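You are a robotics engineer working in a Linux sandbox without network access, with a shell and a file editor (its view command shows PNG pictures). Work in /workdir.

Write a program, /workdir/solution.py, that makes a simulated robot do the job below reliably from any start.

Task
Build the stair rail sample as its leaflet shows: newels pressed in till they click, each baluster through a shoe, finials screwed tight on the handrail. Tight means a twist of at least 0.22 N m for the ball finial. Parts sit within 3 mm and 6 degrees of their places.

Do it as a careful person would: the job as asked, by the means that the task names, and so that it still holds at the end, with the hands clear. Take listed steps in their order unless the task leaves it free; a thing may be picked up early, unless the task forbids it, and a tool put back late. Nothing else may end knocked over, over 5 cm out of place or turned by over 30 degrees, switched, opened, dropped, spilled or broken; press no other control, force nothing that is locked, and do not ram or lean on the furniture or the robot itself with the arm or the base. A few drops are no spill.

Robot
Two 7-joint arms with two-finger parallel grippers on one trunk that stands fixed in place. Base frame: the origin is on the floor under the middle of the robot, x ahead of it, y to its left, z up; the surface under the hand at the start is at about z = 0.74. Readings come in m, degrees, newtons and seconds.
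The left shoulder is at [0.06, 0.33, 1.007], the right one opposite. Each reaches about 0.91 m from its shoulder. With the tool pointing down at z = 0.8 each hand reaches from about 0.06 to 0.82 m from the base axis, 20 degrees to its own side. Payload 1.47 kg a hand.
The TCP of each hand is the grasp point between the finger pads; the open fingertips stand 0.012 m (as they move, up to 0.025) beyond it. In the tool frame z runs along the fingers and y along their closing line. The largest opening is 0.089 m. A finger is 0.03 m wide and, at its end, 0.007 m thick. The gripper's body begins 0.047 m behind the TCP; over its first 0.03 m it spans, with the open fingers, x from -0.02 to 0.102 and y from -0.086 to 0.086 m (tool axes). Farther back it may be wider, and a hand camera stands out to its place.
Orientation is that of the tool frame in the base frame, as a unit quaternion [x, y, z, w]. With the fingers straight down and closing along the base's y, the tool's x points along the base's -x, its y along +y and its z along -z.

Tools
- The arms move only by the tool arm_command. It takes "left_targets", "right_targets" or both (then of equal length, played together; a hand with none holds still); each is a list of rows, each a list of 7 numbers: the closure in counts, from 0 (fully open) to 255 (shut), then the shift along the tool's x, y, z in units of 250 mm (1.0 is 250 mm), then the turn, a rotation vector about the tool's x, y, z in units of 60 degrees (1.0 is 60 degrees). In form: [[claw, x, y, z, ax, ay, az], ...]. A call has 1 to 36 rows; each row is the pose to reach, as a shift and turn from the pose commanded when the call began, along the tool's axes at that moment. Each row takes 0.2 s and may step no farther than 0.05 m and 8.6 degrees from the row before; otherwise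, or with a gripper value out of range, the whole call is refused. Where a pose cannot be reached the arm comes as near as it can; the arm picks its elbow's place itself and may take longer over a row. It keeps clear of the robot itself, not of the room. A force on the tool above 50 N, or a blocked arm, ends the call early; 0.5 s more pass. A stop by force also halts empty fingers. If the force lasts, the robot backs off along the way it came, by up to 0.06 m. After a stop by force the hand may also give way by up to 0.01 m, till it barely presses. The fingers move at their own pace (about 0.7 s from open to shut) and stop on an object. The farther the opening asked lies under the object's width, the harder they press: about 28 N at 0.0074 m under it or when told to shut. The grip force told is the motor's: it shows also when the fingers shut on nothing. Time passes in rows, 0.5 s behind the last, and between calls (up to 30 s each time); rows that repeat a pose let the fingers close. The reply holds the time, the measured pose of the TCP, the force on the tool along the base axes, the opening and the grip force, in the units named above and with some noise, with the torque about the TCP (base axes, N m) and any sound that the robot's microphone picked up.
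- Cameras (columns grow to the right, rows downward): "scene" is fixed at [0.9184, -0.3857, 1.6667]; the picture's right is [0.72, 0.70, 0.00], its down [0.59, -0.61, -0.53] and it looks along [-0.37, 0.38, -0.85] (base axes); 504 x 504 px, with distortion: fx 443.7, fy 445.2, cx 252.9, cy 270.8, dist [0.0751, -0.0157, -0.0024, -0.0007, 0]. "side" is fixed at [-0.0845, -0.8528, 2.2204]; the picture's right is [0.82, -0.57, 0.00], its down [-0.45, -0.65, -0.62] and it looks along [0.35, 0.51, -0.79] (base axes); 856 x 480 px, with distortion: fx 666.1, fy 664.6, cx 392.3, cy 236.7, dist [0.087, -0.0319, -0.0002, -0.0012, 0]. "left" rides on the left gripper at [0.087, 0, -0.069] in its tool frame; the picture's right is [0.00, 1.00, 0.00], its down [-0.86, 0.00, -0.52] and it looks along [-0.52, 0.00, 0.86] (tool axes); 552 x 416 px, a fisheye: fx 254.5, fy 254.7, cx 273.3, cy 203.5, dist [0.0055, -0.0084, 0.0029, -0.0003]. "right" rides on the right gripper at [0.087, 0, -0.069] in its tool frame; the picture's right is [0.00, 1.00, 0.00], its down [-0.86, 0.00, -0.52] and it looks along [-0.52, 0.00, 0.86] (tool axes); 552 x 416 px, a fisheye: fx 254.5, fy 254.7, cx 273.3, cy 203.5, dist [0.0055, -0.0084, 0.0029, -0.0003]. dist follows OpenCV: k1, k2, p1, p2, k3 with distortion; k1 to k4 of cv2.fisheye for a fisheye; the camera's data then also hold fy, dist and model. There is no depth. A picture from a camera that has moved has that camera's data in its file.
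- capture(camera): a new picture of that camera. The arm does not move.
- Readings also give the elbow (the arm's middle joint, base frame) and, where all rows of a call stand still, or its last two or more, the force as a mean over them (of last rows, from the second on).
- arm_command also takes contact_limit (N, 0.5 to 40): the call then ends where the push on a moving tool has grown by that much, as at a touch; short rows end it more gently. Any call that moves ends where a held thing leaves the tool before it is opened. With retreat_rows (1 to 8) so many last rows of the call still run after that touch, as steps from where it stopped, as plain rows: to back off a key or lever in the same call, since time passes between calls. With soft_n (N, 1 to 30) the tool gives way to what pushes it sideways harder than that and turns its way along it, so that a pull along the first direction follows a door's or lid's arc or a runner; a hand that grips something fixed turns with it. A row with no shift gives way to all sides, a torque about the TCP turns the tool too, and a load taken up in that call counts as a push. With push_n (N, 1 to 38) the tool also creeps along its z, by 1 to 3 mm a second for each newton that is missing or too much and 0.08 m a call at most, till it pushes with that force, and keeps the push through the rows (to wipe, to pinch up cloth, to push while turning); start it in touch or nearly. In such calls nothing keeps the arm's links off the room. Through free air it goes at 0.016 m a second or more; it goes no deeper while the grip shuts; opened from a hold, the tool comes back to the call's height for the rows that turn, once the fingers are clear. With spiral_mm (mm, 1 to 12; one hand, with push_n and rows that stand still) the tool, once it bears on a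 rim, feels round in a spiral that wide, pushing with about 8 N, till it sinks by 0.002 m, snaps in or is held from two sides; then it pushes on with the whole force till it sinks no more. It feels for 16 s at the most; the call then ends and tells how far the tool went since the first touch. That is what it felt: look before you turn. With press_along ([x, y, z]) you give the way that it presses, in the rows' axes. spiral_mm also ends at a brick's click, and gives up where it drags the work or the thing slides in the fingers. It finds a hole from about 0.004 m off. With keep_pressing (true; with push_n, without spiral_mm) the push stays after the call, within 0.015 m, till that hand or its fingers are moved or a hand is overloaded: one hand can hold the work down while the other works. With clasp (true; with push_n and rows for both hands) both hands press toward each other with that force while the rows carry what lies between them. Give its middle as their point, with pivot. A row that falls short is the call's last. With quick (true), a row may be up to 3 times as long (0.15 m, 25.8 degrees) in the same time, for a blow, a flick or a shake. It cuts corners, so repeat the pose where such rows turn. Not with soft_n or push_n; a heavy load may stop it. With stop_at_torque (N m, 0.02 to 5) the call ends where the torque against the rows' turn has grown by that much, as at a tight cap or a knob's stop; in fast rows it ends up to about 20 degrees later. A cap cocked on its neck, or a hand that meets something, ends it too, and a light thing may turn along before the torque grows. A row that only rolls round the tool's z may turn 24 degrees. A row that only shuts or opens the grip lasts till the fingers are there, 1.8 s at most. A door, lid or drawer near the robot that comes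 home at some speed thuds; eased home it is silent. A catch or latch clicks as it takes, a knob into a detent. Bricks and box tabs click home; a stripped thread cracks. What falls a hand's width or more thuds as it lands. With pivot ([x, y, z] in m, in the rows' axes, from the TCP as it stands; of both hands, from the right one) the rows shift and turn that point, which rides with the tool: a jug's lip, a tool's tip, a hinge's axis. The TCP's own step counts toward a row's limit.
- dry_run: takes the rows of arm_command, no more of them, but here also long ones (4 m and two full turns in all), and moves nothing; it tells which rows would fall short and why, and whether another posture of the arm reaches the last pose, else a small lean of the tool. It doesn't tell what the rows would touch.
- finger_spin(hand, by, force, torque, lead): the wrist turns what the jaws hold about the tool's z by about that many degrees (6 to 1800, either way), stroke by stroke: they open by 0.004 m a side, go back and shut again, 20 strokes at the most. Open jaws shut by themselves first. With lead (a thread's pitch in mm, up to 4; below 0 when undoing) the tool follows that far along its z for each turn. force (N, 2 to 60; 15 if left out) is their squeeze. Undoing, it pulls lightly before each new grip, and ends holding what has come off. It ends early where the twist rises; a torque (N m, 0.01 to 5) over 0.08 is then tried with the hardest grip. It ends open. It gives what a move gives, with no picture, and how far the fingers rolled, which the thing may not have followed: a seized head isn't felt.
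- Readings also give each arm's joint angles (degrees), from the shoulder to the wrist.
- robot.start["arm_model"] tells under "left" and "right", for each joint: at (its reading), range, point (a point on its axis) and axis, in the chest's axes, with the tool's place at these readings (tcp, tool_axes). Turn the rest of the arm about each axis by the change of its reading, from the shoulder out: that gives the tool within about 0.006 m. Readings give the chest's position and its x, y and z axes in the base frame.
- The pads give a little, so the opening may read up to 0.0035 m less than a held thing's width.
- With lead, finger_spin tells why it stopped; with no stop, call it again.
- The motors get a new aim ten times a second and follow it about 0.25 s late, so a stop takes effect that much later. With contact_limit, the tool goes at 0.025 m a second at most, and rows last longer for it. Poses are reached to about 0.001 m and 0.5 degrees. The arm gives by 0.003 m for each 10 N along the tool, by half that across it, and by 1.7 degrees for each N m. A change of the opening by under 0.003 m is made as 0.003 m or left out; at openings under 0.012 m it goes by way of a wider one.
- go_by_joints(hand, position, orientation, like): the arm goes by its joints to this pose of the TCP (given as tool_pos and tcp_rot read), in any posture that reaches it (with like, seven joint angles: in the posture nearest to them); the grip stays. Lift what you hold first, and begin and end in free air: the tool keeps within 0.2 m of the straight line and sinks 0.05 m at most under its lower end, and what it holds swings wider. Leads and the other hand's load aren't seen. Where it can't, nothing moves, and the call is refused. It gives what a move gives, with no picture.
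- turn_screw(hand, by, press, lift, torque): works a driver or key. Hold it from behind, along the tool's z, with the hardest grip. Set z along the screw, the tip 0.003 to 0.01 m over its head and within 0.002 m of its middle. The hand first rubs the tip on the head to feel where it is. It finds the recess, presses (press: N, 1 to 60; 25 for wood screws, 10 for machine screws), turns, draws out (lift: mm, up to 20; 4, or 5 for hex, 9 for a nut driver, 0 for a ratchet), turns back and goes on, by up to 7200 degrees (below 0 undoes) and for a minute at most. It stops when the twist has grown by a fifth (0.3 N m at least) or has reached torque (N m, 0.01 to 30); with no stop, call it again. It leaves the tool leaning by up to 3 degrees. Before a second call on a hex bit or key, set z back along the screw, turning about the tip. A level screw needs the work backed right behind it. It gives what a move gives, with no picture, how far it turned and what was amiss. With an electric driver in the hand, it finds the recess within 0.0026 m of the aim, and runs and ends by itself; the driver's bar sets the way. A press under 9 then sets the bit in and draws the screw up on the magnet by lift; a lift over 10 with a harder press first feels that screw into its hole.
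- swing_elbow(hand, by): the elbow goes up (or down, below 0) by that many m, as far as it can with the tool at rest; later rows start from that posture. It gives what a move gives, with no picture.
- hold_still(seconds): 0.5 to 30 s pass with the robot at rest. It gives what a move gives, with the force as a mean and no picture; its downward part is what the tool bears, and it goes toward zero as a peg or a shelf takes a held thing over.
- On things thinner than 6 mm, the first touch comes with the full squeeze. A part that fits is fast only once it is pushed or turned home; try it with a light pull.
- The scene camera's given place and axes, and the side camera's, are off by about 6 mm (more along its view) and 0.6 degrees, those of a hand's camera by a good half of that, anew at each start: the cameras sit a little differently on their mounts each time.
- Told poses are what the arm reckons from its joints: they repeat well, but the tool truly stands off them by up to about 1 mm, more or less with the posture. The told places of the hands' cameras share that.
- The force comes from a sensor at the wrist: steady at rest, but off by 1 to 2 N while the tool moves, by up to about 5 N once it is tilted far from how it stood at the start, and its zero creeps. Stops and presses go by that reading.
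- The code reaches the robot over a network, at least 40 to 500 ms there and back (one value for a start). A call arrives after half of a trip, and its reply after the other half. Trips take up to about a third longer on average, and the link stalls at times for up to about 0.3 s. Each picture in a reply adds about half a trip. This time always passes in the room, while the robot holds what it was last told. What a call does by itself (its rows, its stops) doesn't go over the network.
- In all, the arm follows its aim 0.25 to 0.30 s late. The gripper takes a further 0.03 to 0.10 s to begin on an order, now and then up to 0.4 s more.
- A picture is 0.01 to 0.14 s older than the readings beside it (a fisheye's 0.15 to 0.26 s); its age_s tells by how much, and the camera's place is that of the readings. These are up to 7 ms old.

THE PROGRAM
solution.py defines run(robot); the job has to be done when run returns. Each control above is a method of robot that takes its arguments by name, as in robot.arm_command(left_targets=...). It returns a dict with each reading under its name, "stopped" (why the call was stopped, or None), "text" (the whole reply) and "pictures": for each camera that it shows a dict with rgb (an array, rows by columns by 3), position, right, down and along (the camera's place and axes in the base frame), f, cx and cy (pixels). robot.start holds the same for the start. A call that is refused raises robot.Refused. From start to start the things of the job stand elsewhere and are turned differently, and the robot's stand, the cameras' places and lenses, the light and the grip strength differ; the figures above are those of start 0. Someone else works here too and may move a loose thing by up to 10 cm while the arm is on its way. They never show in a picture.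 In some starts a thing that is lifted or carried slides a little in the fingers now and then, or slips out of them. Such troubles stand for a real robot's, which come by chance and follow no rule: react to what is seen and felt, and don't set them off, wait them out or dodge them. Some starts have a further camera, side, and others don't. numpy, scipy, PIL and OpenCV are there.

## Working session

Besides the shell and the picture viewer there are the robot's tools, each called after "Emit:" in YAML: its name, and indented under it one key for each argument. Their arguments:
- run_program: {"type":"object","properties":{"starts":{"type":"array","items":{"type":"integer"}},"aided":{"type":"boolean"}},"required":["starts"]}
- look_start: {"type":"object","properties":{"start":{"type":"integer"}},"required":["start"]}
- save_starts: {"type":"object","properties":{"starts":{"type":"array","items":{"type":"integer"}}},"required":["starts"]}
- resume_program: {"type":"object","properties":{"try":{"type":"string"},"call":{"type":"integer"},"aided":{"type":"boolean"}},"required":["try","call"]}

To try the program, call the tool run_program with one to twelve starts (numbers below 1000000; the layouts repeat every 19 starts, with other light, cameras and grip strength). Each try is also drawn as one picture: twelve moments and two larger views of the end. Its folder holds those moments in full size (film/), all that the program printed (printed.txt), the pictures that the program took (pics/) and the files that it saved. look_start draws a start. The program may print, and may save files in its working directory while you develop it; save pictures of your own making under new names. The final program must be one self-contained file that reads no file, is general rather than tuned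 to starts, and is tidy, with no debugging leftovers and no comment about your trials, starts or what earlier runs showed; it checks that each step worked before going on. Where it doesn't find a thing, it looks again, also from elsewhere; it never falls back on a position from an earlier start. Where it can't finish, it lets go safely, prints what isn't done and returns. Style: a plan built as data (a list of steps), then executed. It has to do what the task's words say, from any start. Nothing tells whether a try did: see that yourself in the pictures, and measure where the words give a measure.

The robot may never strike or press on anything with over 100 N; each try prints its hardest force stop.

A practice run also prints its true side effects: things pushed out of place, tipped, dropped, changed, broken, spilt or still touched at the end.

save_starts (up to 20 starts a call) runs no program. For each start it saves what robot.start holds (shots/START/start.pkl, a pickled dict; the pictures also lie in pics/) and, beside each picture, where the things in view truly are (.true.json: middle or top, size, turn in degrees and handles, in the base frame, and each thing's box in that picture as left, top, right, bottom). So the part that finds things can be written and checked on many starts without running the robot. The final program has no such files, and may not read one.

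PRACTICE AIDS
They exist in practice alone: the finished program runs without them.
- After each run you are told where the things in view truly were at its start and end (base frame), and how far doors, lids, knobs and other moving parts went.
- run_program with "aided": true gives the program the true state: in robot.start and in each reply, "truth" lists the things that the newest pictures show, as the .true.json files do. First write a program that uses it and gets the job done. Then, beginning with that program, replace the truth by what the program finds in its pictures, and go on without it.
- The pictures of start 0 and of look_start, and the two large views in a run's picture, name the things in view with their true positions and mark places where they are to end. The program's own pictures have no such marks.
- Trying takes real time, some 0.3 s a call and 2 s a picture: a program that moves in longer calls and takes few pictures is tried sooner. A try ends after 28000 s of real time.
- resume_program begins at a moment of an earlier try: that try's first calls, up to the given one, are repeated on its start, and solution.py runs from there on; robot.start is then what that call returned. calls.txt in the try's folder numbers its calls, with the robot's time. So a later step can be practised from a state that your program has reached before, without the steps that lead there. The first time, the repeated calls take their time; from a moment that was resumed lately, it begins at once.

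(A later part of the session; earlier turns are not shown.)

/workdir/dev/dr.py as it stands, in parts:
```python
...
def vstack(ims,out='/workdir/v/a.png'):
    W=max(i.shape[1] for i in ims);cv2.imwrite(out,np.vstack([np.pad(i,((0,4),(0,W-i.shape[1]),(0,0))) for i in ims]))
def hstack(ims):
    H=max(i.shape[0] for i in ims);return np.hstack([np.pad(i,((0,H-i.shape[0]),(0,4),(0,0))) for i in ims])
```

Emit:
run_program:
  starts: [98,99,100,101,102,103,104,105,106,107,108,109]

```text
start 98: the program ran to its end; ended at 2086 s after 821 calls; force stops 0; side effects: none; picture: runs/022_start98/film.png
truly, at the start (base frame, m): oak sample base middle [0.503, 0.081, 0.763], turned -91.0 degrees; oak shoe rail middle [0.625, 0.079, 0.748], turned -91.0 degrees; iron shoe middle [0.649, -0.107, 0.751], turned -137.0 degrees; twisted baluster middle [0.502, -0.209, 0.843], turned -87.0 degrees; iron shoe middle [0.806, -0.262, 0.751], turned 2.0 degrees; knuckle baluster middle [0.442, -0.212, 0.843], turned -87.0 degrees; iron shoe middle [0.475, -0.305, 0.751], turned -123.0 degrees; knuckle baluster middle [0.562, -0.206, 0.843], turned -87.0 degrees; iron shoe middle [0.716, -0.265, 0.751], turned -25.0 degrees; twisted baluster middle [0.622, -0.203, 0.843], turned -87.0 degrees; white newel skirt middle [0.5, 0.49, 0.753], turned -61.0 degrees; oak newel skirt middle [0.704, 0.544, 0.753], turned 46.0 degrees; oak handrail middle [0.392, 0.071, 0.76], turned -92.0 degrees; white newel middle [0.419, 0.345, 0.856], turned -119.0 degrees; oak newel middle [0.706, 0.352, 0.761], turned 57.0 degrees; ball finial middle [0.411, 0.453, 0.757], turned 63.0 degrees
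truly, at the end (base frame, m): oak sample base middle [0.502, 0.082, 0.763], turned -91.0 degrees; oak shoe rail middle [0.511, 0.082, 0.78], turned -90.0 degrees; iron shoe middle [0.511, 0.184, 0.799], turned -90.0 degrees; twisted baluster middle [0.509, -0.021, 0.845], turned -90.0 degrees; iron shoe middle [0.509, -0.02, 0.799], turned 90.0 degrees; knuckle baluster middle [0.511, 0.047, 0.845], turned -90.0 degrees; iron shoe middle [0.51, 0.048, 0.799], turned 0.0 degrees; knuckle baluster middle [0.511, 0.116, 0.845], turned -91.0 degrees; iron shoe middle [0.511, 0.116, 0.799], turned -1.0 degrees; twisted baluster middle [0.512, 0.184, 0.845], turned -90.0 degrees; white newel skirt middle [0.513, 0.252, 0.785], turned -180.0 degrees; oak newel skirt middle [0.509, -0.089, 0.785], turned 90.0 degrees; oak handrail middle [0.51, 0.082, 0.95], turned -91.0 degrees; white newel middle [0.513, 0.251, 0.867], turned -90.0 degrees; oak newel middle [0.509, -0.089, 0.867], turned 179.0 degrees; ball finial middle [0.509, -0.089, 0.996], turned 59.0 degrees
Trouble at build in shoe at 34 mm: the shoe is not where it was
Trouble at build in shoe at 102 mm: the shoe slipped out of the fingers
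Trouble at build in shoe at 102 mm: the shoe is not where it was
Trouble at build in knuckle baluster at 34 mm: the knuckle baluster slipped out of the fingers
The stair rail sample is built.

start 99: the program ran to its end; ended at 1258 s after 516 calls; force stops 0; side effects: none; picture: runs/022_start99/film.png
truly, at the start (base frame, m): oak sample base middle [0.518, -0.021, 0.763], turned -91.0 degrees; oak shoe rail middle [0.66, 0.0, 0.748], turned -100.0 degrees; iron shoe middle [0.681, -0.179, 0.751], turned -23.0 degrees; twisted baluster middle [0.521, -0.31, 0.843], turned -95.0 degrees; iron shoe middle [0.377, -0.26, 0.751], turned -39.0 degrees; knuckle baluster middle [0.461, -0.305, 0.843], turned -95.0 degrees; iron shoe middle [0.458, -0.397, 0.751], turned 159.0 degrees; knuckle baluster middle [0.581, -0.314, 0.843], turned -95.0 degrees; iron shoe middle [0.736, -0.319, 0.751], turned -98.0 degrees; twisted baluster middle [0.641, -0.319, 0.843], turned -95.0 degrees; white newel skirt middle [0.388, 0.268, 0.753], turned 56.0 degrees; oak newel skirt middle [0.477, 0.438, 0.753], turned 100.0 degrees; oak handrail middle [0.405, -0.021, 0.76], turned -88.0 degrees; white newel middle [0.563, 0.372, 0.856], turned 174.0 degrees; oak newel middle [0.704, 0.291, 0.761], turned -97.0 degrees; ball finial middle [0.64, 0.35, 0.757], turned -147.0 degrees
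truly, at the end (base frame, m): oak sample base middle [0.518, -0.021, 0.763], turned -91.0 degrees; oak shoe rail middle [0.527, -0.021, 0.78], turned -91.0 degrees; iron shoe middle [0.53, 0.081, 0.799], turned -2.0 degrees; twisted baluster middle [0.525, -0.123, 0.845], turned -92.0 degrees; iron shoe middle [0.526, -0.055, 0.799], turned -1.0 degrees; knuckle baluster middle [0.526, -0.055, 0.845], turned -91.0 degrees; iron shoe middle [0.525, -0.123, 0.799], turned 178.0 degrees; knuckle baluster middle [0.528, 0.013, 0.845], turned -91.0 degrees; iron shoe middle [0.528, 0.013, 0.799], turned -91.0 degrees; twisted baluster middle [0.53, 0.081, 0.845], turned -92.0 degrees; white newel skirt middle [0.532, 0.148, 0.785], turned -2.0 degrees; oak newel skirt middle [0.523, -0.192, 0.785], turned -91.0 degrees; oak handrail middle [0.528, -0.022, 0.95], turned -91.0 degrees; white newel middle [0.531, 0.149, 0.867], turned 179.0 degrees; oak newel middle [0.523, -0.191, 0.867], turned 179.0 degrees; ball finial middle [0.523, -0.191, 0.996], turned 90.0 degrees
The stair rail sample is built.

start 100: the program ran to its end; ended at 1337 s after 509 calls; force stops 0; side effects: none; picture: runs/022_start100/film.png
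truly, at the start (base frame, m): oak sample base middle [0.464, -0.095, 0.763], turned -87.0 degrees; oak shoe rail middle [0.578, -0.168, 0.748], turned -93.0 degrees; iron shoe middle [0.374, -0.475, 0.751], turned 91.0 degrees; twisted baluster middle [0.445, -0.372, 0.843], turned -85.0 degrees; iron shoe middle [0.516, -0.454, 0.751], turned 146.0 degrees; knuckle baluster middle [0.385, -0.378, 0.843], turned -85.0 degrees; iron shoe middle [0.47, -0.525, 0.751], turned 6.0 degrees; knuckle baluster middle [0.504, -0.367, 0.843], turned -85.0 degrees; iron shoe middle [0.594, -0.456, 0.751], turned 175.0 degrees; twisted baluster middle [0.564, -0.361, 0.843], turned -85.0 degrees; white newel skirt middle [0.7, 0.21, 0.753], turned -18.0 degrees; oak newel skirt middle [0.658, 0.385, 0.753], turned -53.0 degrees; oak handrail middle [0.334, -0.09, 0.76], turned 93.0 degrees; white newel middle [0.603, 0.113, 0.761], turned -105.0 degrees; oak newel middle [0.513, 0.334, 0.761], turned 142.0 degrees; ball finial middle [0.386, 0.345, 0.757], turned 100.0 degrees
truly, at the end (base frame, m): oak sample base middle [0.464, -0.095, 0.763], turned -87.0 degrees; oak shoe rail middle [0.472, -0.095, 0.78], turned -87.0 degrees; iron shoe middle [0.477, -0.197, 0.799], turned 93.0 degrees; twisted baluster middle [0.477, -0.197, 0.845], turned -87.0 degrees; iron shoe middle [0.474, -0.129, 0.799], turned -177.0 degrees; knuckle baluster middle [0.474, -0.129, 0.845], turned -87.0 degrees; iron shoe middle [0.471, -0.061, 0.799], turned 3.0 degrees; knuckle baluster middle [0.471, -0.061, 0.845], turned -87.0 degrees; iron shoe middle [0.467, 0.007, 0.799], turned -178.0 degrees; twisted baluster middle [0.468, 0.007, 0.845], turned -88.0 degrees; white newel skirt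 middle [0.465, 0.075, 0.785], turned -87.0 degrees; oak newel skirt middle [0.481, -0.265, 0.785], turned -87.0 degrees; oak handrail middle [0.473, -0.095, 0.95], turned 93.0 degrees; white newel middle [0.465, 0.075, 0.867], turned 93.0 degrees; oak newel middle [0.481, -0.265, 0.867], turned -177.0 degrees; ball finial middle [0.481, -0.265, 0.996], turned -2.0 degrees
The stair rail sample is built.

start 101: the program ran to its end; ended at 1290 s after 511 calls; force stops 0; side effects: none; picture: runs/022_start101/film.png
truly, at the start (base frame, m): oak sample base middle [0.448, 0.057, 0.763], turned -93.0 degrees; oak shoe rail middle [0.606, 0.083, 0.748], turned -101.0 degrees; iron shoe middle [0.617, -0.095, 0.751], turned -28.0 degrees; twisted baluster middle [0.544, -0.241, 0.843], turned -84.0 degrees; iron shoe middle [0.343, -0.204, 0.751], turned 178.0 degrees; knuckle baluster middle [0.484, -0.247, 0.843], turned -84.0 degrees; iron shoe middle [0.591, -0.325, 0.751], turned -62.0 degrees; knuckle baluster middle [0.603, -0.235, 0.843], turned -84.0 degrees; iron shoe middle [0.576, -0.39, 0.751], turned -56.0 degrees; twisted baluster middle [0.663, -0.23, 0.843], turned -84.0 degrees; white newel skirt middle [0.39, 0.548, 0.753], turned 99.0 degrees; oak newel skirt middle [0.525, 0.61, 0.753], turned 100.0 degrees; oak handrail middle [0.317, 0.239, 0.76], turned -95.0 degrees; white newel middle [0.652, 0.456, 0.856], turned 38.0 degrees; oak newel middle [0.676, 0.353, 0.761], turned 27.0 degrees; ball finial middle [0.317, 0.532, 0.757], turned -91.0 degrees
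truly, at the end (base frame, m): oak sample base middle [0.447, 0.056, 0.763], turned -93.0 degrees; oak shoe rail middle [0.457, 0.055, 0.78], turned -94.0 degrees; iron shoe middle [0.464, 0.157, 0.799], turned -4.0 degrees; twisted baluster middle [0.45, -0.046, 0.845], turned -93.0 degrees; iron shoe middle [0.455, 0.022, 0.799], turned 177.0 degrees; knuckle baluster middle [0.454, 0.022, 0.845], turned -93.0 degrees; iron shoe middle [0.451, -0.047, 0.799], turned -3.0 degrees; knuckle baluster middle [0.458, 0.089, 0.845], turned -3.0 degrees; iron shoe middle [0.459, 0.089, 0.799], turned -3.0 degrees; twisted baluster middle [0.463, 0.157, 0.845], turned -4.0 degrees; white newel skirt middle [0.467, 0.225, 0.785], turned -3.0 degrees; oak newel skirt middle [0.446, -0.115, 0.785], turned 87.0 degrees; oak handrail middle [0.457, 0.056, 0.95], turned -93.0 degrees; white newel middle [0.467, 0.225, 0.867], turned -93.0 degrees; oak newel middle [0.446, -0.114, 0.867], turned 177.0 degrees; ball finial middle [0.446, -0.114, 0.996], turned 74.0 degrees
The stair rail sample is built.

start 102: the program ran to its end; ended at 1706 s after 831 calls; force stops 0; side effects: none; picture: runs/022_start102/film.png
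truly, at the start (base frame, m): oak sample base middle [0.516, -0.02, 0.763], turned -90.0 degrees; oak shoe rail middle [0.673, -0.026, 0.748], turned -107.0 degrees; iron shoe middle [0.386, -0.443, 0.751], turned 35.0 degrees; twisted baluster middle [0.416, -0.318, 0.843], turned -79.0 degrees; iron shoe middle [0.728, -0.329, 0.751], turned -162.0 degrees; knuckle baluster middle [0.357, -0.33, 0.843], turned -79.0 degrees; iron shoe middle [0.638, -0.396, 0.751], turned -115.0 degrees; knuckle baluster middle [0.475, -0.307, 0.843], turned -79.0 degrees; iron shoe middle [0.679, -0.454, 0.751], turned 160.0 degrees; twisted baluster middle [0.533, -0.295, 0.843], turned -79.0 degrees; white newel skirt middle [0.483, 0.462, 0.753], turned -148.0 degrees; oak newel skirt middle [0.4, 0.31, 0.753], turned -99.0 degrees; oak handrail middle [0.33, 0.009, 0.76], turned -90.0 degrees; white newel middle [0.604, 0.375, 0.856], turned 170.0 degrees; oak newel middle [0.694, 0.259, 0.761], turned -92.0 degrees; ball finial middle [0.631, 0.166, 0.757], turned 61.0 degrees
truly, at the end (base frame, m): oak sample base middle [0.516, -0.02, 0.763], turned -90.0 degrees; oak shoe rail middle [0.525, -0.021, 0.78], turned -90.0 degrees; iron shoe middle [0.524, -0.122, 0.799], turned 90.0 degrees; twisted baluster middle [0.525, -0.122, 0.845], turned -90.0 degrees; iron shoe middle [0.525, -0.055, 0.799], turned 179.0 degrees; knuckle baluster middle [0.525, -0.054, 0.845], turned -91.0 degrees; iron shoe middle [0.525, 0.014, 0.799], turned -90.0 degrees; knuckle baluster middle [0.525, 0.014, 0.845], turned -90.0 degrees; iron shoe middle [0.525, 0.081, 0.799], turned 180.0 degrees; twisted baluster middle [0.525, 0.082, 0.845], turned 0.0 degrees; white newel skirt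 middle [0.525, 0.15, 0.785], turned 0.0 degrees; oak newel skirt middle [0.524, -0.19, 0.785], turned 0.0 degrees; oak handrail middle [0.526, -0.021, 0.95], turned -90.0 degrees; white newel middle [0.525, 0.15, 0.867], turned 90.0 degrees; oak newel middle [0.525, -0.19, 0.867], turned 180.0 degrees; ball finial middle [0.525, -0.19, 0.996], turned 75.0 degrees
Trouble at build in shoe at -102 mm: the shoe slipped out of the fingers
Trouble at build in oak newel at 170 mm: the oak newel slipped out of the fingers
Trouble at build in white skirt at -170 mm: the white skirt slipped out of the fingers
Trouble at build in white skirt at -170 mm: the white skirt slipped out of the fingers
The stair rail sample is built.

start 103: the program ran to its end; ended at 1453 s after 661 calls; force stops 0; side effects: none; picture: runs/022_start103/film.png
truly, at the start (base frame, m): oak sample base middle [0.579, 0.03, 0.763], turned -90.0 degrees; oak shoe rail middle [0.699, -0.068, 0.748], turned 99.0 degrees; iron shoe middle [0.813, -0.356, 0.751], turned 161.0 degrees; twisted baluster middle [0.616, -0.261, 0.843], turned -90.0 degrees; iron shoe middle [0.403, -0.117, 0.751], turned 2.0 degrees; knuckle baluster middle [0.556, -0.261, 0.843], turned -90.0 degrees; iron shoe middle [0.537, -0.345, 0.751], turned 15.0 degrees; knuckle baluster middle [0.676, -0.26, 0.843], turned -90.0 degrees; iron shoe middle [0.855, -0.264, 0.751], turned -109.0 degrees; twisted baluster middle [0.736, -0.26, 0.843], turned -90.0 degrees; white newel skirt middle [0.588, 0.483, 0.753], turned -3.0 degrees; oak newel skirt middle [0.762, 0.481, 0.753], turned 176.0 degrees; oak handrail middle [0.475, 0.034, 0.76], turned -90.0 degrees; white newel middle [0.778, 0.342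, 0.761], turned -35.0 degrees; oak newel middle [0.413, 0.392, 0.761], turned 68.0 degrees; ball finial middle [0.777, 0.281, 0.757], turned 2.0 degrees
truly, at the end (base frame, m): oak sample base middle [0.578, 0.03, 0.763], turned -90.0 degrees; oak shoe rail middle [0.587, 0.03, 0.78], turned 90.0 degrees; iron shoe middle [0.587, -0.003, 0.799], turned 180.0 degrees; twisted baluster middle [0.587, -0.072, 0.845], turned -90.0 degrees; iron shoe middle [0.587, 0.132, 0.799], turned 0.0 degrees; knuckle baluster middle [0.587, -0.004, 0.845], turned -90.0 degrees; iron shoe middle [0.587, 0.064, 0.799], turned 90.0 degrees; knuckle baluster middle [0.587, 0.064, 0.845], turned -90.0 degrees; iron shoe middle [0.587, -0.072, 0.799], turned -90.0 degrees; twisted baluster middle [0.587, 0.132, 0.845], turned -90.0 degrees; white newel skirt middle [0.587, 0.199, 0.785], turned -1.0 degrees; oak newel skirt middle [0.587, -0.141, 0.785], turned -180.0 degrees; oak handrail middle [0.588, 0.03, 0.95], turned -90.0 degrees; white newel middle [0.588, 0.2, 0.867], turned 90.0 degrees; oak newel middle [0.587, -0.14, 0.867], turned -90.0 degrees; ball finial middle [0.587, -0.14, 0.996], turned 85.0 degrees
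Trouble at build in handrail at 0 mm: the handrail is not where it was
Trouble at build in finial at -170 mm: the finial is not where it was
The stair rail sample is built.

start 104: the program ran to its end; ended at 1394 s after 583 calls; force stops 0; side effects: none; picture: runs/022_start104/film.png
truly, at the start (base frame, m): oak sample base middle [0.504, 0.094, 0.763], turned -90.0 degrees; oak shoe rail middle [0.635, 0.08, 0.748], turned -90.0 degrees; iron shoe middle [0.688, -0.233, 0.751], turned -100.0 degrees; twisted baluster middle [0.489, -0.218, 0.843], turned -92.0 degrees; iron shoe middle [0.461, -0.332, 0.751], turned 48.0 degrees; knuckle baluster middle [0.429, -0.216, 0.843], turned -92.0 degrees; iron shoe middle [0.36, -0.276, 0.751], turned 106.0 degrees; knuckle baluster middle [0.549, -0.22, 0.843], turned -92.0 degrees; iron shoe middle [0.693, -0.054, 0.751], turned 81.0 degrees; twisted baluster middle [0.608, -0.222, 0.843], turned -92.0 degrees; white newel skirt middle [0.425, 0.364, 0.753], turned 23.0 degrees; oak newel skirt middle [0.632, 0.268, 0.753], turned -113.0 degrees; oak handrail middle [0.391, 0.078, 0.76], turned -92.0 degrees; white newel middle [0.716, 0.386, 0.761], turned 142.0 degrees; oak newel middle [0.695, 0.522, 0.761], turned -178.0 degrees; ball finial middle [0.334, 0.337, 0.757], turned -174.0 degrees
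truly, at the end (base frame, m): oak sample base middle [0.504, 0.094, 0.763], turned -90.0 degrees; oak shoe rail middle [0.513, 0.095, 0.78], turned -90.0 degrees; iron shoe middle [0.513, 0.197, 0.799], turned -90.0 degrees; twisted baluster middle [0.514, -0.007, 0.845], turned -90.0 degrees; iron shoe middle [0.514, -0.007, 0.799], turned 90.0 degrees; knuckle baluster middle [0.513, 0.061, 0.845], turned -90.0 degrees; iron shoe middle [0.514, 0.061, 0.799], turned -180.0 degrees; knuckle baluster middle [0.513, 0.129, 0.845], turned -90.0 degrees; iron shoe middle [0.513, 0.129, 0.799], turned 90.0 degrees; twisted baluster middle [0.513, 0.197, 0.845], turned -90.0 degrees; white newel skirt middle [0.512, 0.265, 0.785], turned 0.0 degrees; oak newel skirt middle [0.514, -0.075, 0.785], turned 0.0 degrees; oak handrail middle [0.513, 0.095, 0.95], turned -90.0 degrees; white newel middle [0.512, 0.265, 0.867], turned 90.0 degrees; oak newel middle [0.514, -0.075, 0.867], turned -179.0 degrees; ball finial middle [0.512, 0.265, 0.996], turned 76.0 degrees
Trouble at build in white skirt at -170 mm: the white skirt is not where it was
The stair rail sample is built.

start 105: the program ran to its end; ended at 1400 s after 545 calls; force stops 0; side effects: none; picture: runs/022_start105/film.png
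truly, at the start (base frame, m): oak sample base middle [0.51, 0.005, 0.763], turned -94.0 degrees; oak shoe rail middle [0.628, 0.003, 0.748], turned -88.0 degrees; iron shoe middle [0.513, -0.341, 0.751], turned 122.0 degrees; twisted baluster middle [0.471, -0.266, 0.843], turned -90.0 degrees; iron shoe middle [0.704, -0.266, 0.751], turned 20.0 degrees; knuckle baluster middle [0.411, -0.266, 0.843], turned -90.0 degrees; iron shoe middle [0.525, -0.421, 0.751], turned -60.0 degrees; knuckle baluster middle [0.531, -0.266, 0.843], turned -90.0 degrees; iron shoe middle [0.461, -0.457, 0.751], turned -33.0 degrees; twisted baluster middle [0.591, -0.266, 0.843], turned -90.0 degrees; white newel skirt middle [0.396, 0.449, 0.753], turned 37.0 degrees; oak newel skirt middle [0.503, 0.413, 0.753], turned -80.0 degrees; oak handrail middle [0.391, 0.006, 0.76], turned -91.0 degrees; white newel middle [0.651, 0.229, 0.856], turned -176.0 degrees; oak newel middle [0.629, 0.434, 0.765], turned -2.0 degrees; ball finial middle [0.436, 0.329, 0.757], turned -146.0 degrees
truly, at the end (base frame, m): oak sample base middle [0.51, 0.005, 0.763], turned -94.0 degrees; oak shoe rail middle [0.519, 0.005, 0.78], turned -94.0 degrees; iron shoe middle [0.512, -0.097, 0.799], turned 176.0 degrees; twisted baluster middle [0.512, -0.097, 0.845], turned -94.0 degrees; iron shoe middle [0.527, 0.107, 0.799], turned 86.0 degrees; knuckle baluster middle [0.517, -0.03, 0.845], turned -94.0 degrees; iron shoe middle [0.521, 0.039, 0.799], turned -4.0 degrees; knuckle baluster middle [0.521, 0.039, 0.845], turned -94.0 degrees; iron shoe middle [0.517, -0.029, 0.799], turned -4.0 degrees; twisted baluster middle [0.527, 0.106, 0.845], turned -94.0 degrees; white newel skirt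 middle [0.531, 0.174, 0.785], turned 86.0 degrees; oak newel skirt middle [0.507, -0.165, 0.785], turned 86.0 degrees; oak handrail middle [0.519, 0.005, 0.95], turned -94.0 degrees; white newel middle [0.531, 0.174, 0.867], turned -94.0 degrees; oak newel middle [0.507, -0.165, 0.867], turned 176.0 degrees; ball finial middle [0.531, 0.174, 0.996], turned -98.0 degrees
The stair rail sample is built.

start 106: the program ran to its end; ended at 1609 s after 623 calls; force stops 0; side effects: none; picture: runs/022_start106/film.png
truly, at the start (base frame, m): oak sample base middle [0.436, 0.091, 0.763], turned -89.0 degrees; oak shoe rail middle [0.6, 0.065, 0.748], turned -92.0 degrees; iron shoe middle [0.319, -0.227, 0.751], turned 128.0 degrees; twisted baluster middle [0.471, -0.228, 0.843], turned -71.0 degrees; iron shoe middle [0.602, -0.362, 0.751], turned -70.0 degrees; knuckle baluster middle [0.415, -0.248, 0.843], turned -71.0 degrees; iron shoe middle [0.376, -0.387, 0.751], turned 156.0 degrees; knuckle baluster middle [0.528, -0.209, 0.843], turned -71.0 degrees; iron shoe middle [0.604, -0.11, 0.751], turned 118.0 degrees; twisted baluster middle [0.585, -0.19, 0.843], turned -71.0 degrees; white newel skirt middle [0.702, 0.5, 0.753], turned 143.0 degrees; oak newel skirt middle [0.54, 0.54, 0.753], turned 16.0 degrees; oak handrail middle [0.327, 0.055, 0.76], turned 89.0 degrees; white newel middle [0.497, 0.442, 0.761], turned -11.0 degrees; oak newel middle [0.574, 0.287, 0.856], turned -20.0 degrees; ball finial middle [0.674, 0.368, 0.757], turned -91.0 degrees
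truly, at the end (base frame, m): oak sample base middle [0.435, 0.091, 0.763], turned -89.0 degrees; oak shoe rail middle [0.445, 0.09, 0.78], turned -90.0 degrees; iron shoe middle [0.445, 0.056, 0.799], turned -179.0 degrees; twisted baluster middle [0.446, -0.011, 0.845], turned -89.0 degrees; iron shoe middle [0.444, 0.192, 0.799], turned 0.0 degrees; knuckle baluster middle [0.445, 0.056, 0.845], turned 0.0 degrees; iron shoe middle [0.446, -0.012, 0.799], turned -179.0 degrees; knuckle baluster middle [0.444, 0.125, 0.845], turned 0.0 degrees; iron shoe middle [0.445, 0.124, 0.799], turned -180.0 degrees; twisted baluster middle [0.444, 0.193, 0.845], turned 0.0 degrees; white newel skirt middle [0.443, 0.261, 0.785], turned 1.0 degrees; oak newel skirt middle [0.446, -0.079, 0.785], turned 90.0 degrees; oak handrail middle [0.445, 0.091, 0.95], turned 90.0 degrees; white newel middle [0.443, 0.261, 0.867], turned 91.0 degrees; oak newel middle [0.446, -0.079, 0.867], turned 90.0 degrees; ball finial middle [0.443, 0.261, 0.996], turned -103.0 degrees
Trouble at lay ready finial at 170 mm: the finial is not where it was
The stair rail sample is built.

start 107: the program ran to its end; ended at 1714 s after 768 calls; force stops 0; side effects: none; picture: runs/022_start107/film.png
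truly, at the start (base frame, m): oak sample base middle [0.58, 0.142, 0.763], turned -88.0 degrees; oak shoe rail middle [0.696, 0.143, 0.748], turned -90.0 degrees; iron shoe middle [0.488, -0.359, 0.751], turned 174.0 degrees; twisted baluster middle [0.553, -0.174, 0.843], turned -89.0 degrees; iron shoe middle [0.427, -0.166, 0.751], turned -163.0 degrees; knuckle baluster middle [0.493, -0.175, 0.843], turned -89.0 degrees; iron shoe middle [0.688, -0.281, 0.751], turned -147.0 degrees; knuckle baluster middle [0.613, -0.172, 0.843], turned -89.0 degrees; iron shoe middle [0.427, -0.286, 0.751], turned -166.0 degrees; twisted baluster middle [0.673, -0.171, 0.843], turned -89.0 degrees; white newel skirt middle [0.412, 0.381, 0.753], turned -4.0 degrees; oak newel skirt middle [0.564, 0.589, 0.753], turned -122.0 degrees; oak handrail middle [0.461, 0.115, 0.76], turned -90.0 degrees; white newel middle [0.867, 0.363, 0.761], turned 87.0 degrees; oak newel middle [0.811, 0.506, 0.761], turned 151.0 degrees; ball finial middle [0.386, 0.112, 0.757], turned 159.0 degrees
truly, at the end (base frame, m): oak sample base middle [0.579, 0.142, 0.763], turned -88.0 degrees; oak shoe rail middle [0.588, 0.142, 0.78], turned -88.0 degrees; iron shoe middle [0.59, 0.108, 0.799], turned -178.0 degrees; twisted baluster middle [0.585, 0.244, 0.845], turned 2.0 degrees; iron shoe middle [0.592, 0.041, 0.799], turned -88.0 degrees; knuckle baluster middle [0.587, 0.176, 0.845], turned -88.0 degrees; iron shoe middle [0.587, 0.177, 0.799], turned -88.0 degrees; knuckle baluster middle [0.59, 0.108, 0.845], turned -88.0 degrees; iron shoe middle [0.585, 0.244, 0.799], turned -88.0 degrees; twisted baluster middle [0.592, 0.04, 0.845], turned -88.0 degrees; white newel skirt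 middle [0.582, 0.312, 0.785], turned 2.0 degrees; oak newel skirt middle [0.594, -0.028, 0.785], turned -179.0 degrees; oak handrail middle [0.589, 0.142, 0.95], turned -88.0 degrees; white newel middle [0.582, 0.312, 0.867], turned 2.0 degrees; oak newel middle [0.594, -0.028, 0.867], turned -178.0 degrees; ball finial middle [0.594, -0.028, 0.996], turned -101.0 degrees
Trouble at build in twisted baluster at 102 mm: the twisted baluster slid in the fingers
Trouble at build in oak skirt at 170 mm: the oak skirt slipped out of the fingers
Trouble at build in oak skirt at 170 mm: the oak skirt is not where it was
The stair rail sample is built.

start 108: the program ran to its end; ended at 1341 s after 560 calls; force stops 0; side effects: none; picture: runs/022_start108/film.png
truly, at the start (base frame, m): oak sample base middle [0.577, 0.083, 0.763], turned -88.0 degrees; oak shoe rail middle [0.718, 0.076, 0.748], turned -75.0 degrees; iron shoe middle [0.738, -0.199, 0.751], turned 39.0 degrees; twisted baluster middle [0.541, -0.205, 0.843], turned -101.0 degrees; iron shoe middle [0.704, -0.314, 0.751], turned -130.0 degrees; knuckle baluster middle [0.482, -0.193, 0.843], turned -101.0 degrees; iron shoe middle [0.577, -0.441, 0.751], turned 70.0 degrees; knuckle baluster middle [0.6, -0.217, 0.843], turned -101.0 degrees; iron shoe middle [0.481, -0.308, 0.751], turned 162.0 degrees; twisted baluster middle [0.659, -0.229, 0.843], turned -101.0 degrees; white newel skirt middle [0.405, 0.322, 0.753], turned 172.0 degrees; oak newel skirt middle [0.659, 0.512, 0.753], turned -144.0 degrees; oak handrail middle [0.452, 0.071, 0.76], turned -91.0 degrees; white newel middle [0.8, 0.383, 0.761], turned -111.0 degrees; oak newel middle [0.456, 0.514, 0.761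], turned 118.0 degrees; ball finial middle [0.563, 0.48, 0.757], turned -88.0 degrees
truly, at the end (base frame, m): oak sample base middle [0.576, 0.083, 0.763], turned -88.0 degrees; oak shoe rail middle [0.586, 0.084, 0.78], turned -88.0 degrees; iron shoe middle [0.587, 0.051, 0.799], turned 92.0 degrees; twisted baluster middle [0.581, 0.186, 0.845], turned -88.0 degrees; iron shoe middle [0.584, 0.118, 0.799], turned -87.0 degrees; knuckle baluster middle [0.584, 0.118, 0.845], turned -87.0 degrees; iron shoe middle [0.581, 0.186, 0.799], turned 92.0 degrees; knuckle baluster middle [0.587, 0.05, 0.845], turned -88.0 degrees; iron shoe middle [0.59, -0.018, 0.799], turned -178.0 degrees; twisted baluster middle [0.59, -0.019, 0.845], turned -88.0 degrees; white newel skirt middle [0.579, 0.254, 0.785], turned -177.0 degrees; oak newel skirt middle [0.593, -0.086, 0.785], turned -87.0 degrees; oak handrail middle [0.586, 0.084, 0.95], turned -88.0 degrees; white newel middle [0.579, 0.253, 0.867], turned -178.0 degrees; oak newel middle [0.592, -0.086, 0.867], turned -178.0 degrees; ball finial middle [0.592, -0.086, 0.996], turned 79.0 degrees
The stair rail sample is built.

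start 109: the program ran to its end; ended at 1380 s after 601 calls; force stops 0; side effects: none; picture: runs/022_start109/film.png
truly, at the start (base frame, m): oak sample base middle [0.471, -0.027, 0.763], turned 88.0 degrees; oak shoe rail middle [0.596, -0.033, 0.748], turned 89.0 degrees; iron shoe middle [0.768, -0.429, 0.751], turned 27.0 degrees; twisted baluster middle [0.454, -0.348, 0.843], turned -76.0 degrees; iron shoe middle [0.302, -0.369, 0.751], turned 16.0 degrees; knuckle baluster middle [0.396, -0.362, 0.843], turned -76.0 degrees; iron shoe middle [0.69, -0.327, 0.751], turned -172.0 degrees; knuckle baluster middle [0.512, -0.334, 0.843], turned -76.0 degrees; iron shoe middle [0.573, -0.512, 0.751], turned -6.0 degrees; twisted baluster middle [0.571, -0.32, 0.843], turned -76.0 degrees; white newel skirt middle [0.292, 0.343, 0.753], turned -98.0 degrees; oak newel skirt middle [0.572, 0.401, 0.753], turned -72.0 degrees; oak handrail middle [0.307, 0.035, 0.76], turned -93.0 degrees; white newel middle [0.678, 0.338, 0.761], turned 78.0 degrees; oak newel middle [0.375, 0.28, 0.761], turned 93.0 degrees; ball finial middle [0.47, 0.409, 0.757], turned -24.0 degrees
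truly, at the end (base frame, m): oak sample base middle [0.471, -0.028, 0.763], turned 88.0 degrees; oak shoe rail middle [0.462, -0.028, 0.78], turned 88.0 degrees; iron shoe middle [0.464, 0.006, 0.799], turned 88.0 degrees; twisted baluster middle [0.466, 0.074, 0.845], turned -2.0 degrees; iron shoe middle [0.466, 0.074, 0.799], turned -2.0 degrees; knuckle baluster middle [0.463, 0.006, 0.845], turned -92.0 degrees; iron shoe middle [0.459, -0.129, 0.799], turned 178.0 degrees; knuckle baluster middle [0.461, -0.062, 0.845], turned -2.0 degrees; iron shoe middle [0.461, -0.062, 0.799], turned -2.0 degrees; twisted baluster middle [0.459, -0.13, 0.845], turned -92.0 degrees; white newel skirt middle [0.457, -0.197, 0.785], turned 89.0 degrees; oak newel skirt middle [0.468, 0.143, 0.785], turned 178.0 degrees; oak handrail middle [0.462, -0.028, 0.95], turned -92.0 degrees; white newel middle [0.457, -0.197, 0.867], turned 178.0 degrees; oak newel middle [0.467, 0.142, 0.867], turned -2.0 degrees; ball finial middle [0.467, 0.142, 0.996], turned 169.0 degrees
Trouble at build in shoe rail at 0 mm: the shoe rail is not where it was
The stair rail sample is built.
```

```bash
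cd /workdir; cmp solution.py bak/solution_0930.py && echo same; ls runs/022_start99 runs/022_start99/film | head -50; ls runs/022_start99/pics | tail -4; tail -25 runs/022_start99/calls.txt | cut -c1-260
```

```text
same
runs/022_start99:
calls.txt
film
film.png
pics
printed.txt
solution.py

runs/022_start99/film:
00_0s.png
01_37s.png
02_75s.png
03_131s.png
04_190s.png
05_268s.png
06_386s.png
07_541s.png
08_746s.png
09_880s.png
10_1075s.png
11_1258s.png
556_right.json
556_right.png
569_right.json
569_right.png
492 1065.8 s go_by_joints
493 1067.0 s hold_still
494 1067.2 s capture
495 1068.2 s arm_command
496 1072.5 s arm_command
497 1073.7 s arm_command
498 1074.9 s hold_still
499 1075.1 s capture
500 1076.5 s arm_command
501 1078.0 s go_by_joints
502 1079.2 s go_by_joints
503 1080.4 s hold_still
504 1080.6 s capture
505 1081.7 s arm_command
506 1086.9 s arm_command
507 1087.8 s arm_command
508 1089.5 s arm_command
509 1153.0 s finger_spin
510 1217.0 s finger_spin
511 1251.5 s finger_spin
512 1252.7 s arm_command
513 1255.0 s arm_command
514 1256.2 s hold_still
515 1256.4 s capture
516 1258.3 s go_by_joints
```

View /workdir/runs/022_start98/film.png

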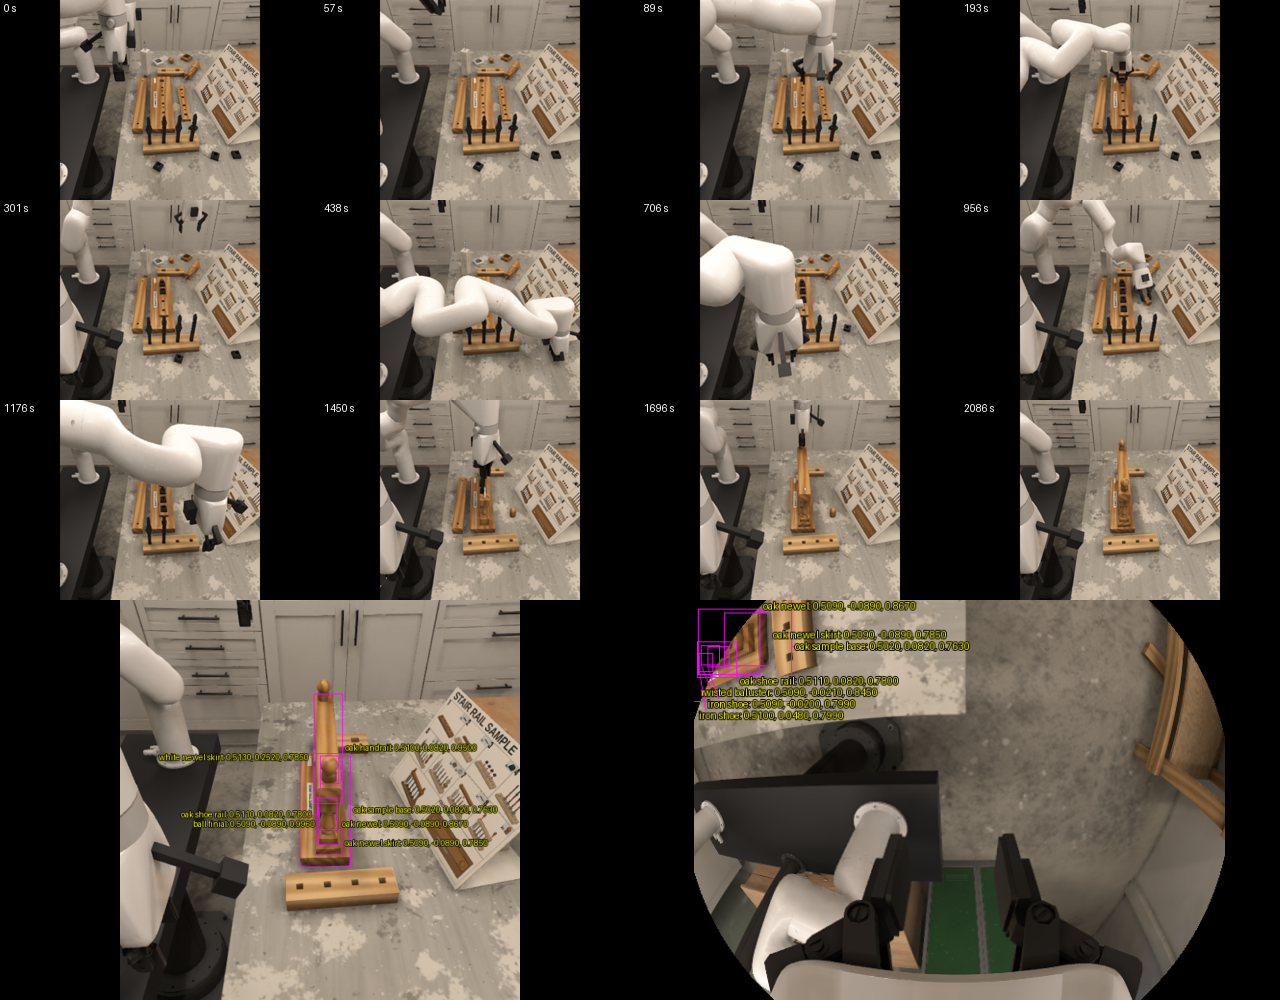

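```bash
cd /workdir; export OMP_NUM_THREADS=1; python3 - <<'E'
import cv2,glob,numpy as np
ims=[]
for s in range(98,110):
    im=cv2.imread(sorted(glob.glob(f'runs/022_start{s}/film/*.png'))[-1]);h,w=im.shape[:2]
    im=cv2.resize(im[int(.1*h):int(.85*h),int(.2*w):int(.8*w)],(400,500),interpolation=cv2.INTER_CUBIC);cv2.putText(im,str(s),(5,22),0,0.8,(0,0,255),2);ims.append(im)
cv2.imwrite('v/ends.png',np.vstack([np.hstack(ims[i:i+4]) for i in (0,4,8)]))
# true end poses from the run's reply: base | rail, 4 shoes, T K K T as listed, skirts w/o, handrail, newels w/o, finial  (x y yaw)
D={98:"502 82 -91|511 82 -90|511 184 -90,509 -20 90,510 48 0,511 116 -1|509 -21 -90,511 47 -90,511 116 -91,512 184 -90|513 252 -180,509 -89 90|510 82 -91|513 251 -90,509 -89 179|509 -89 0",
99:"518 -21 -91|527 -21 -91|530 81 -2,526 -55 -1,525 -123 178,528 13 -91|525 -123 -92,526 -55 -91,528 13 -91,530 81 -92|532 148 -2,523 -192 -91|528 -22 -91|531 149 179,523 -191 179|523 -191 0",
100:"464 -95 -87|472 -95 -87|477 -197 93,474 -129 -177,471 -61 3,467 7 -178|477 -197 -87,474 -129 -87,471 -61 -87,468 7 -88|465 75 -87,481 -265 -87|473 -95 93|465 75 93,481 -265 -177|481 -265 0",
101:"447 56 -93|457 55 -94|464 157 -4,455 22 177,451 -47 -3,459 89 -3|450 -46 -93,454 22 -93,458 89 -3,463 157 -4|467 225 -3,446 -115 87|457 56 -93|467 225 -93,446 -114 177|446 -114 0",
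102:"516 -20 -90|525 -21 -90|524 -122 90,525 -55 179,525 14 -90,525 81 180|525 -122 -90,525 -54 -91,525 14 -90,525 82 0|525 150 0,524 -190 0|526 -21 -90|525 150 90,525 -190 180|525 -190 0",
103:"578 30 -90|587 30 90|587 -3 180,587 132 0,587 64 90,587 -72 -90|587 -72 -90,587 -4 -90,587 64 -90,587 132 -90|587 199 -1,587 -141 -180|588 30 -90|588 200 90,587 -140 -90|587 -140 0",
104:"504 94 -90|513 95 -90|513 197 -90,514 -7 90,514 61 -180,513 129 90|514 -7 -90,513 61 -90,513 129 -90,513 197 -90|512 265 0,514 -75 0|513 95 -90|512 265 90,514 -75 -179|512 265 0",
105:"510 5 -94|519 5 -94|512 -97 176,527 107 86,521 39 -4,517 -29 -4|512 -97 -94,517 -30 -94,521 39 -94,527 106 -94|531 174 86,507 -165 86|519 5 -94|531 174 -94,507 -165 176|531 174 0",
106:"435 91 -89|445 90 -90|445 56 -179,444 192 0,446 -12 -179,445 124 -180|446 -11 -89,445 56 0,444 125 0,444 193 0|443 261 1,446 -79 90|445 91 90|443 261 91,446 -79 90|443 261 0",
107:"579 142 -88|588 142 -88|590 108 -178,592 41 -88,587 177 -88,585 244 -88|585 244 2,587 176 -88,590 108 -88,592 40 -88|582 312 2,594 -28 -179|589 142 -88|582 312 2,594 -28 -178|594 -28 0",
108:"576 83 -88|586 84 -88|587 51 92,584 118 -87,581 186 92,590 -18 -178|581 186 -88,584 118 -87,587 50 -88,590 -19 -88|579 254 -177,593 -86 -87|586 84 -88|579 253 -178,592 -86 -178|592 -86 0",
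109:"471 -28 88|462 -28 88|464 6 88,466 74 -2,459 -129 178,461 -62 -2|466 74 -2,463 6 -92,461 -62 -2,459 -130 -92|457 -197 89,468 143 178|462 -28 -92|457 -197 178,467 142 -2|467 142 0"}
for s,t in D.items():
    G=[[np.array(p.split(),float) for p in g.split(',')] for g in t.split('|')];b=G[0][0];a=np.radians(b[2]);ex=np.array([np.cos(a),np.sin(a)]);ey=np.array([-ex[1],ex[0]]);o=b[:2]+9*ey
    loc=lambda p:np.array([(p[:2]-o)@ex,(p[:2]-o)@ey])
    want=[[[0]],[[-102,-34,34,102]]*4,[[-102,102],[-34,34],[-34,34],[-102,102]],[[-170],[170]],[[0]],[[-170],[170]],[[-170,170]]]
    d=[min(np.linalg.norm(loc(p)-(x,0)) for x in xs) for g,w in zip(G[1:],want) for p,xs in zip(g,w)]
    y=[abs((p[2]-b[2]+45)%90-45) for g in G[1:-1] for p in g]
    holes=[len({round(loc(p)[0]/34) for p in G[k]}) for k in (2,3)]
    n=sum('finger_spin' in l for l in open(f'runs/022_start{s}/calls.txt'))
    print(s,f'worst offset {max(d):.1f} mm, worst turn {max(y):.0f} deg, distinct holes {holes}, spins {n}')
E
```

```text
98 worst offset 1.8 mm, worst turn 1 deg, distinct holes [4, 4], spins 6
99 worst offset 2.2 mm, worst turn 1 deg, distinct holes [4, 4], spins 6
100 worst offset 1.5 mm, worst turn 1 deg, distinct holes [4, 4], spins 6
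101 worst offset 2.7 mm, worst turn 1 deg, distinct holes [4, 4], spins 6
102 worst offset 1.4 mm, worst turn 1 deg, distinct holes [4, 4], spins 6
103 worst offset 1.0 mm, worst turn 1 deg, distinct holes [4, 4], spins 6
104 worst offset 1.4 mm, worst turn 1 deg, distinct holes [4, 4], spins 6
105 worst offset 1.3 mm, worst turn 0 deg, distinct holes [4, 4], spins 6
106 worst offset 2.1 mm, worst turn 1 deg, distinct holes [4, 4], spins 6
107 worst offset 1.1 mm, worst turn 1 deg, distinct holes [4, 4], spins 6
108 worst offset 2.2 mm, worst turn 1 deg, distinct holes [4, 4], spins 6
109 worst offset 1.1 mm, worst turn 1 deg, distinct holes [4, 4], spins 6
```

View /workdir/v/ends.png

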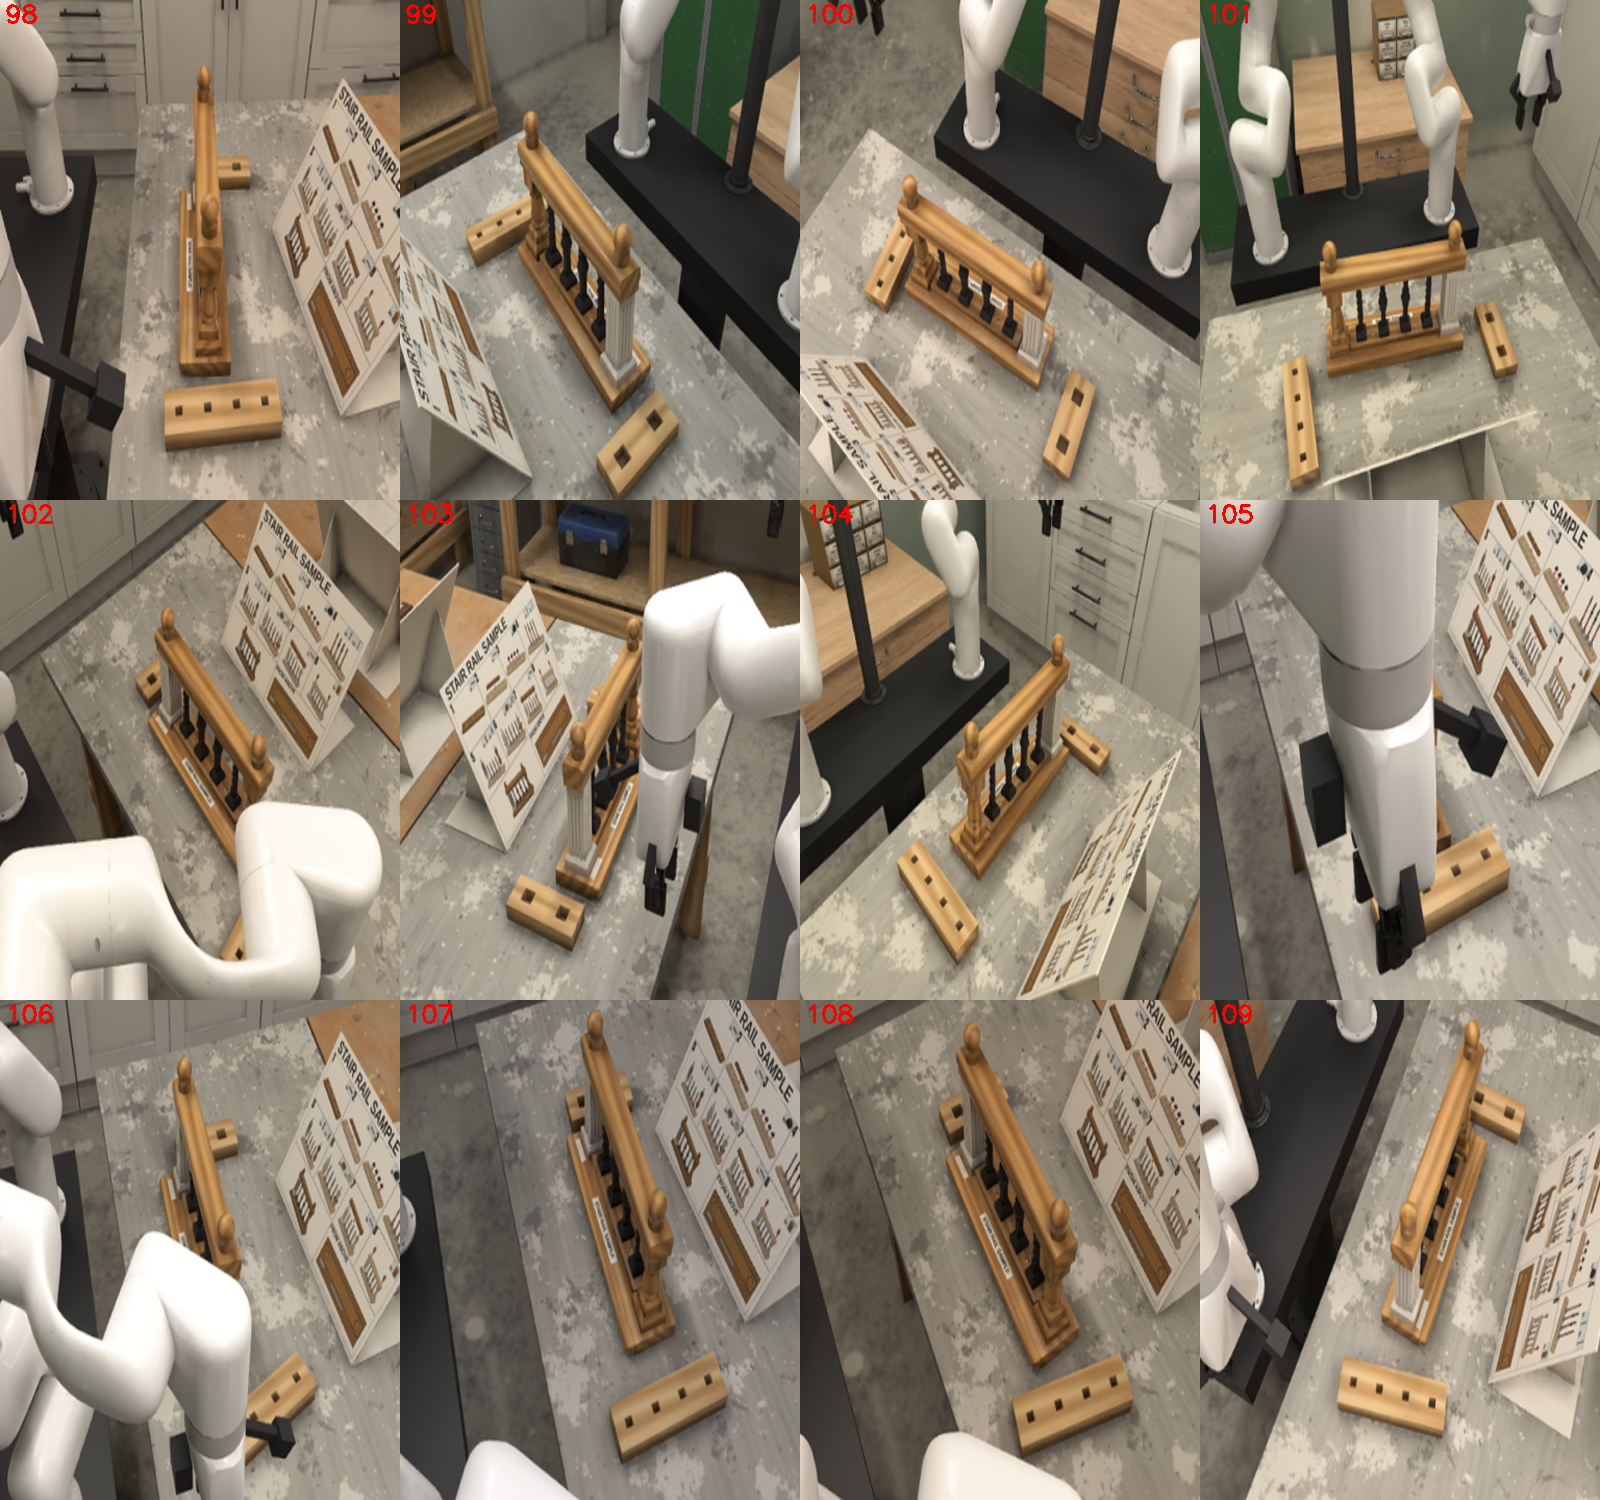

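```bash
cd /workdir; grep -n -A5 finger_spin runs/022_start105/calls.txt | cut -d- -f2- | tail -24; ls runs/022_start105/pics/*.png | tail -8; python3 - <<'E'
import cv2,glob,numpy as np
f=sorted(glob.glob('runs/022_start105/pics/*.png'))[-6:]
ims=[cv2.putText(cv2.imread(x),x.split('/')[-1],(5,20),0,0.6,(0,0,255),2) for x in f]
cv2.imwrite('v/e105.png',np.vstack([np.hstack(ims[:3]),np.hstack(ims[3:])]))
E
```

```text
512:512 1093.8 s finger_spin
513:513 1157.4 s finger_spin
514:514 1191.3 s finger_spin
515 1192.5 s arm_command
516 1194.9 s arm_command
517 1196.2 s hold_still
518 1196.4 s capture
519 1199.4 s go_by_joints
-
538:538 1293.1 s finger_spin
539:539 1356.0 s finger_spin
540:540 1391.4 s finger_spin
541 1392.9 s arm_command
542 1395.3 s arm_command
543 1396.6 s hold_still
544 1396.9 s capture
545 1399.7 s go_by_joints
runs/022_start105/pics/547_left.png
runs/022_start105/pics/552_left.png
runs/022_start105/pics/557_left.png
runs/022_start105/pics/570_left.png
runs/022_start105/pics/575_right.png
runs/022_start105/pics/580_right.png
runs/022_start105/pics/586_right.png
runs/022_start105/pics/599_right.png
```

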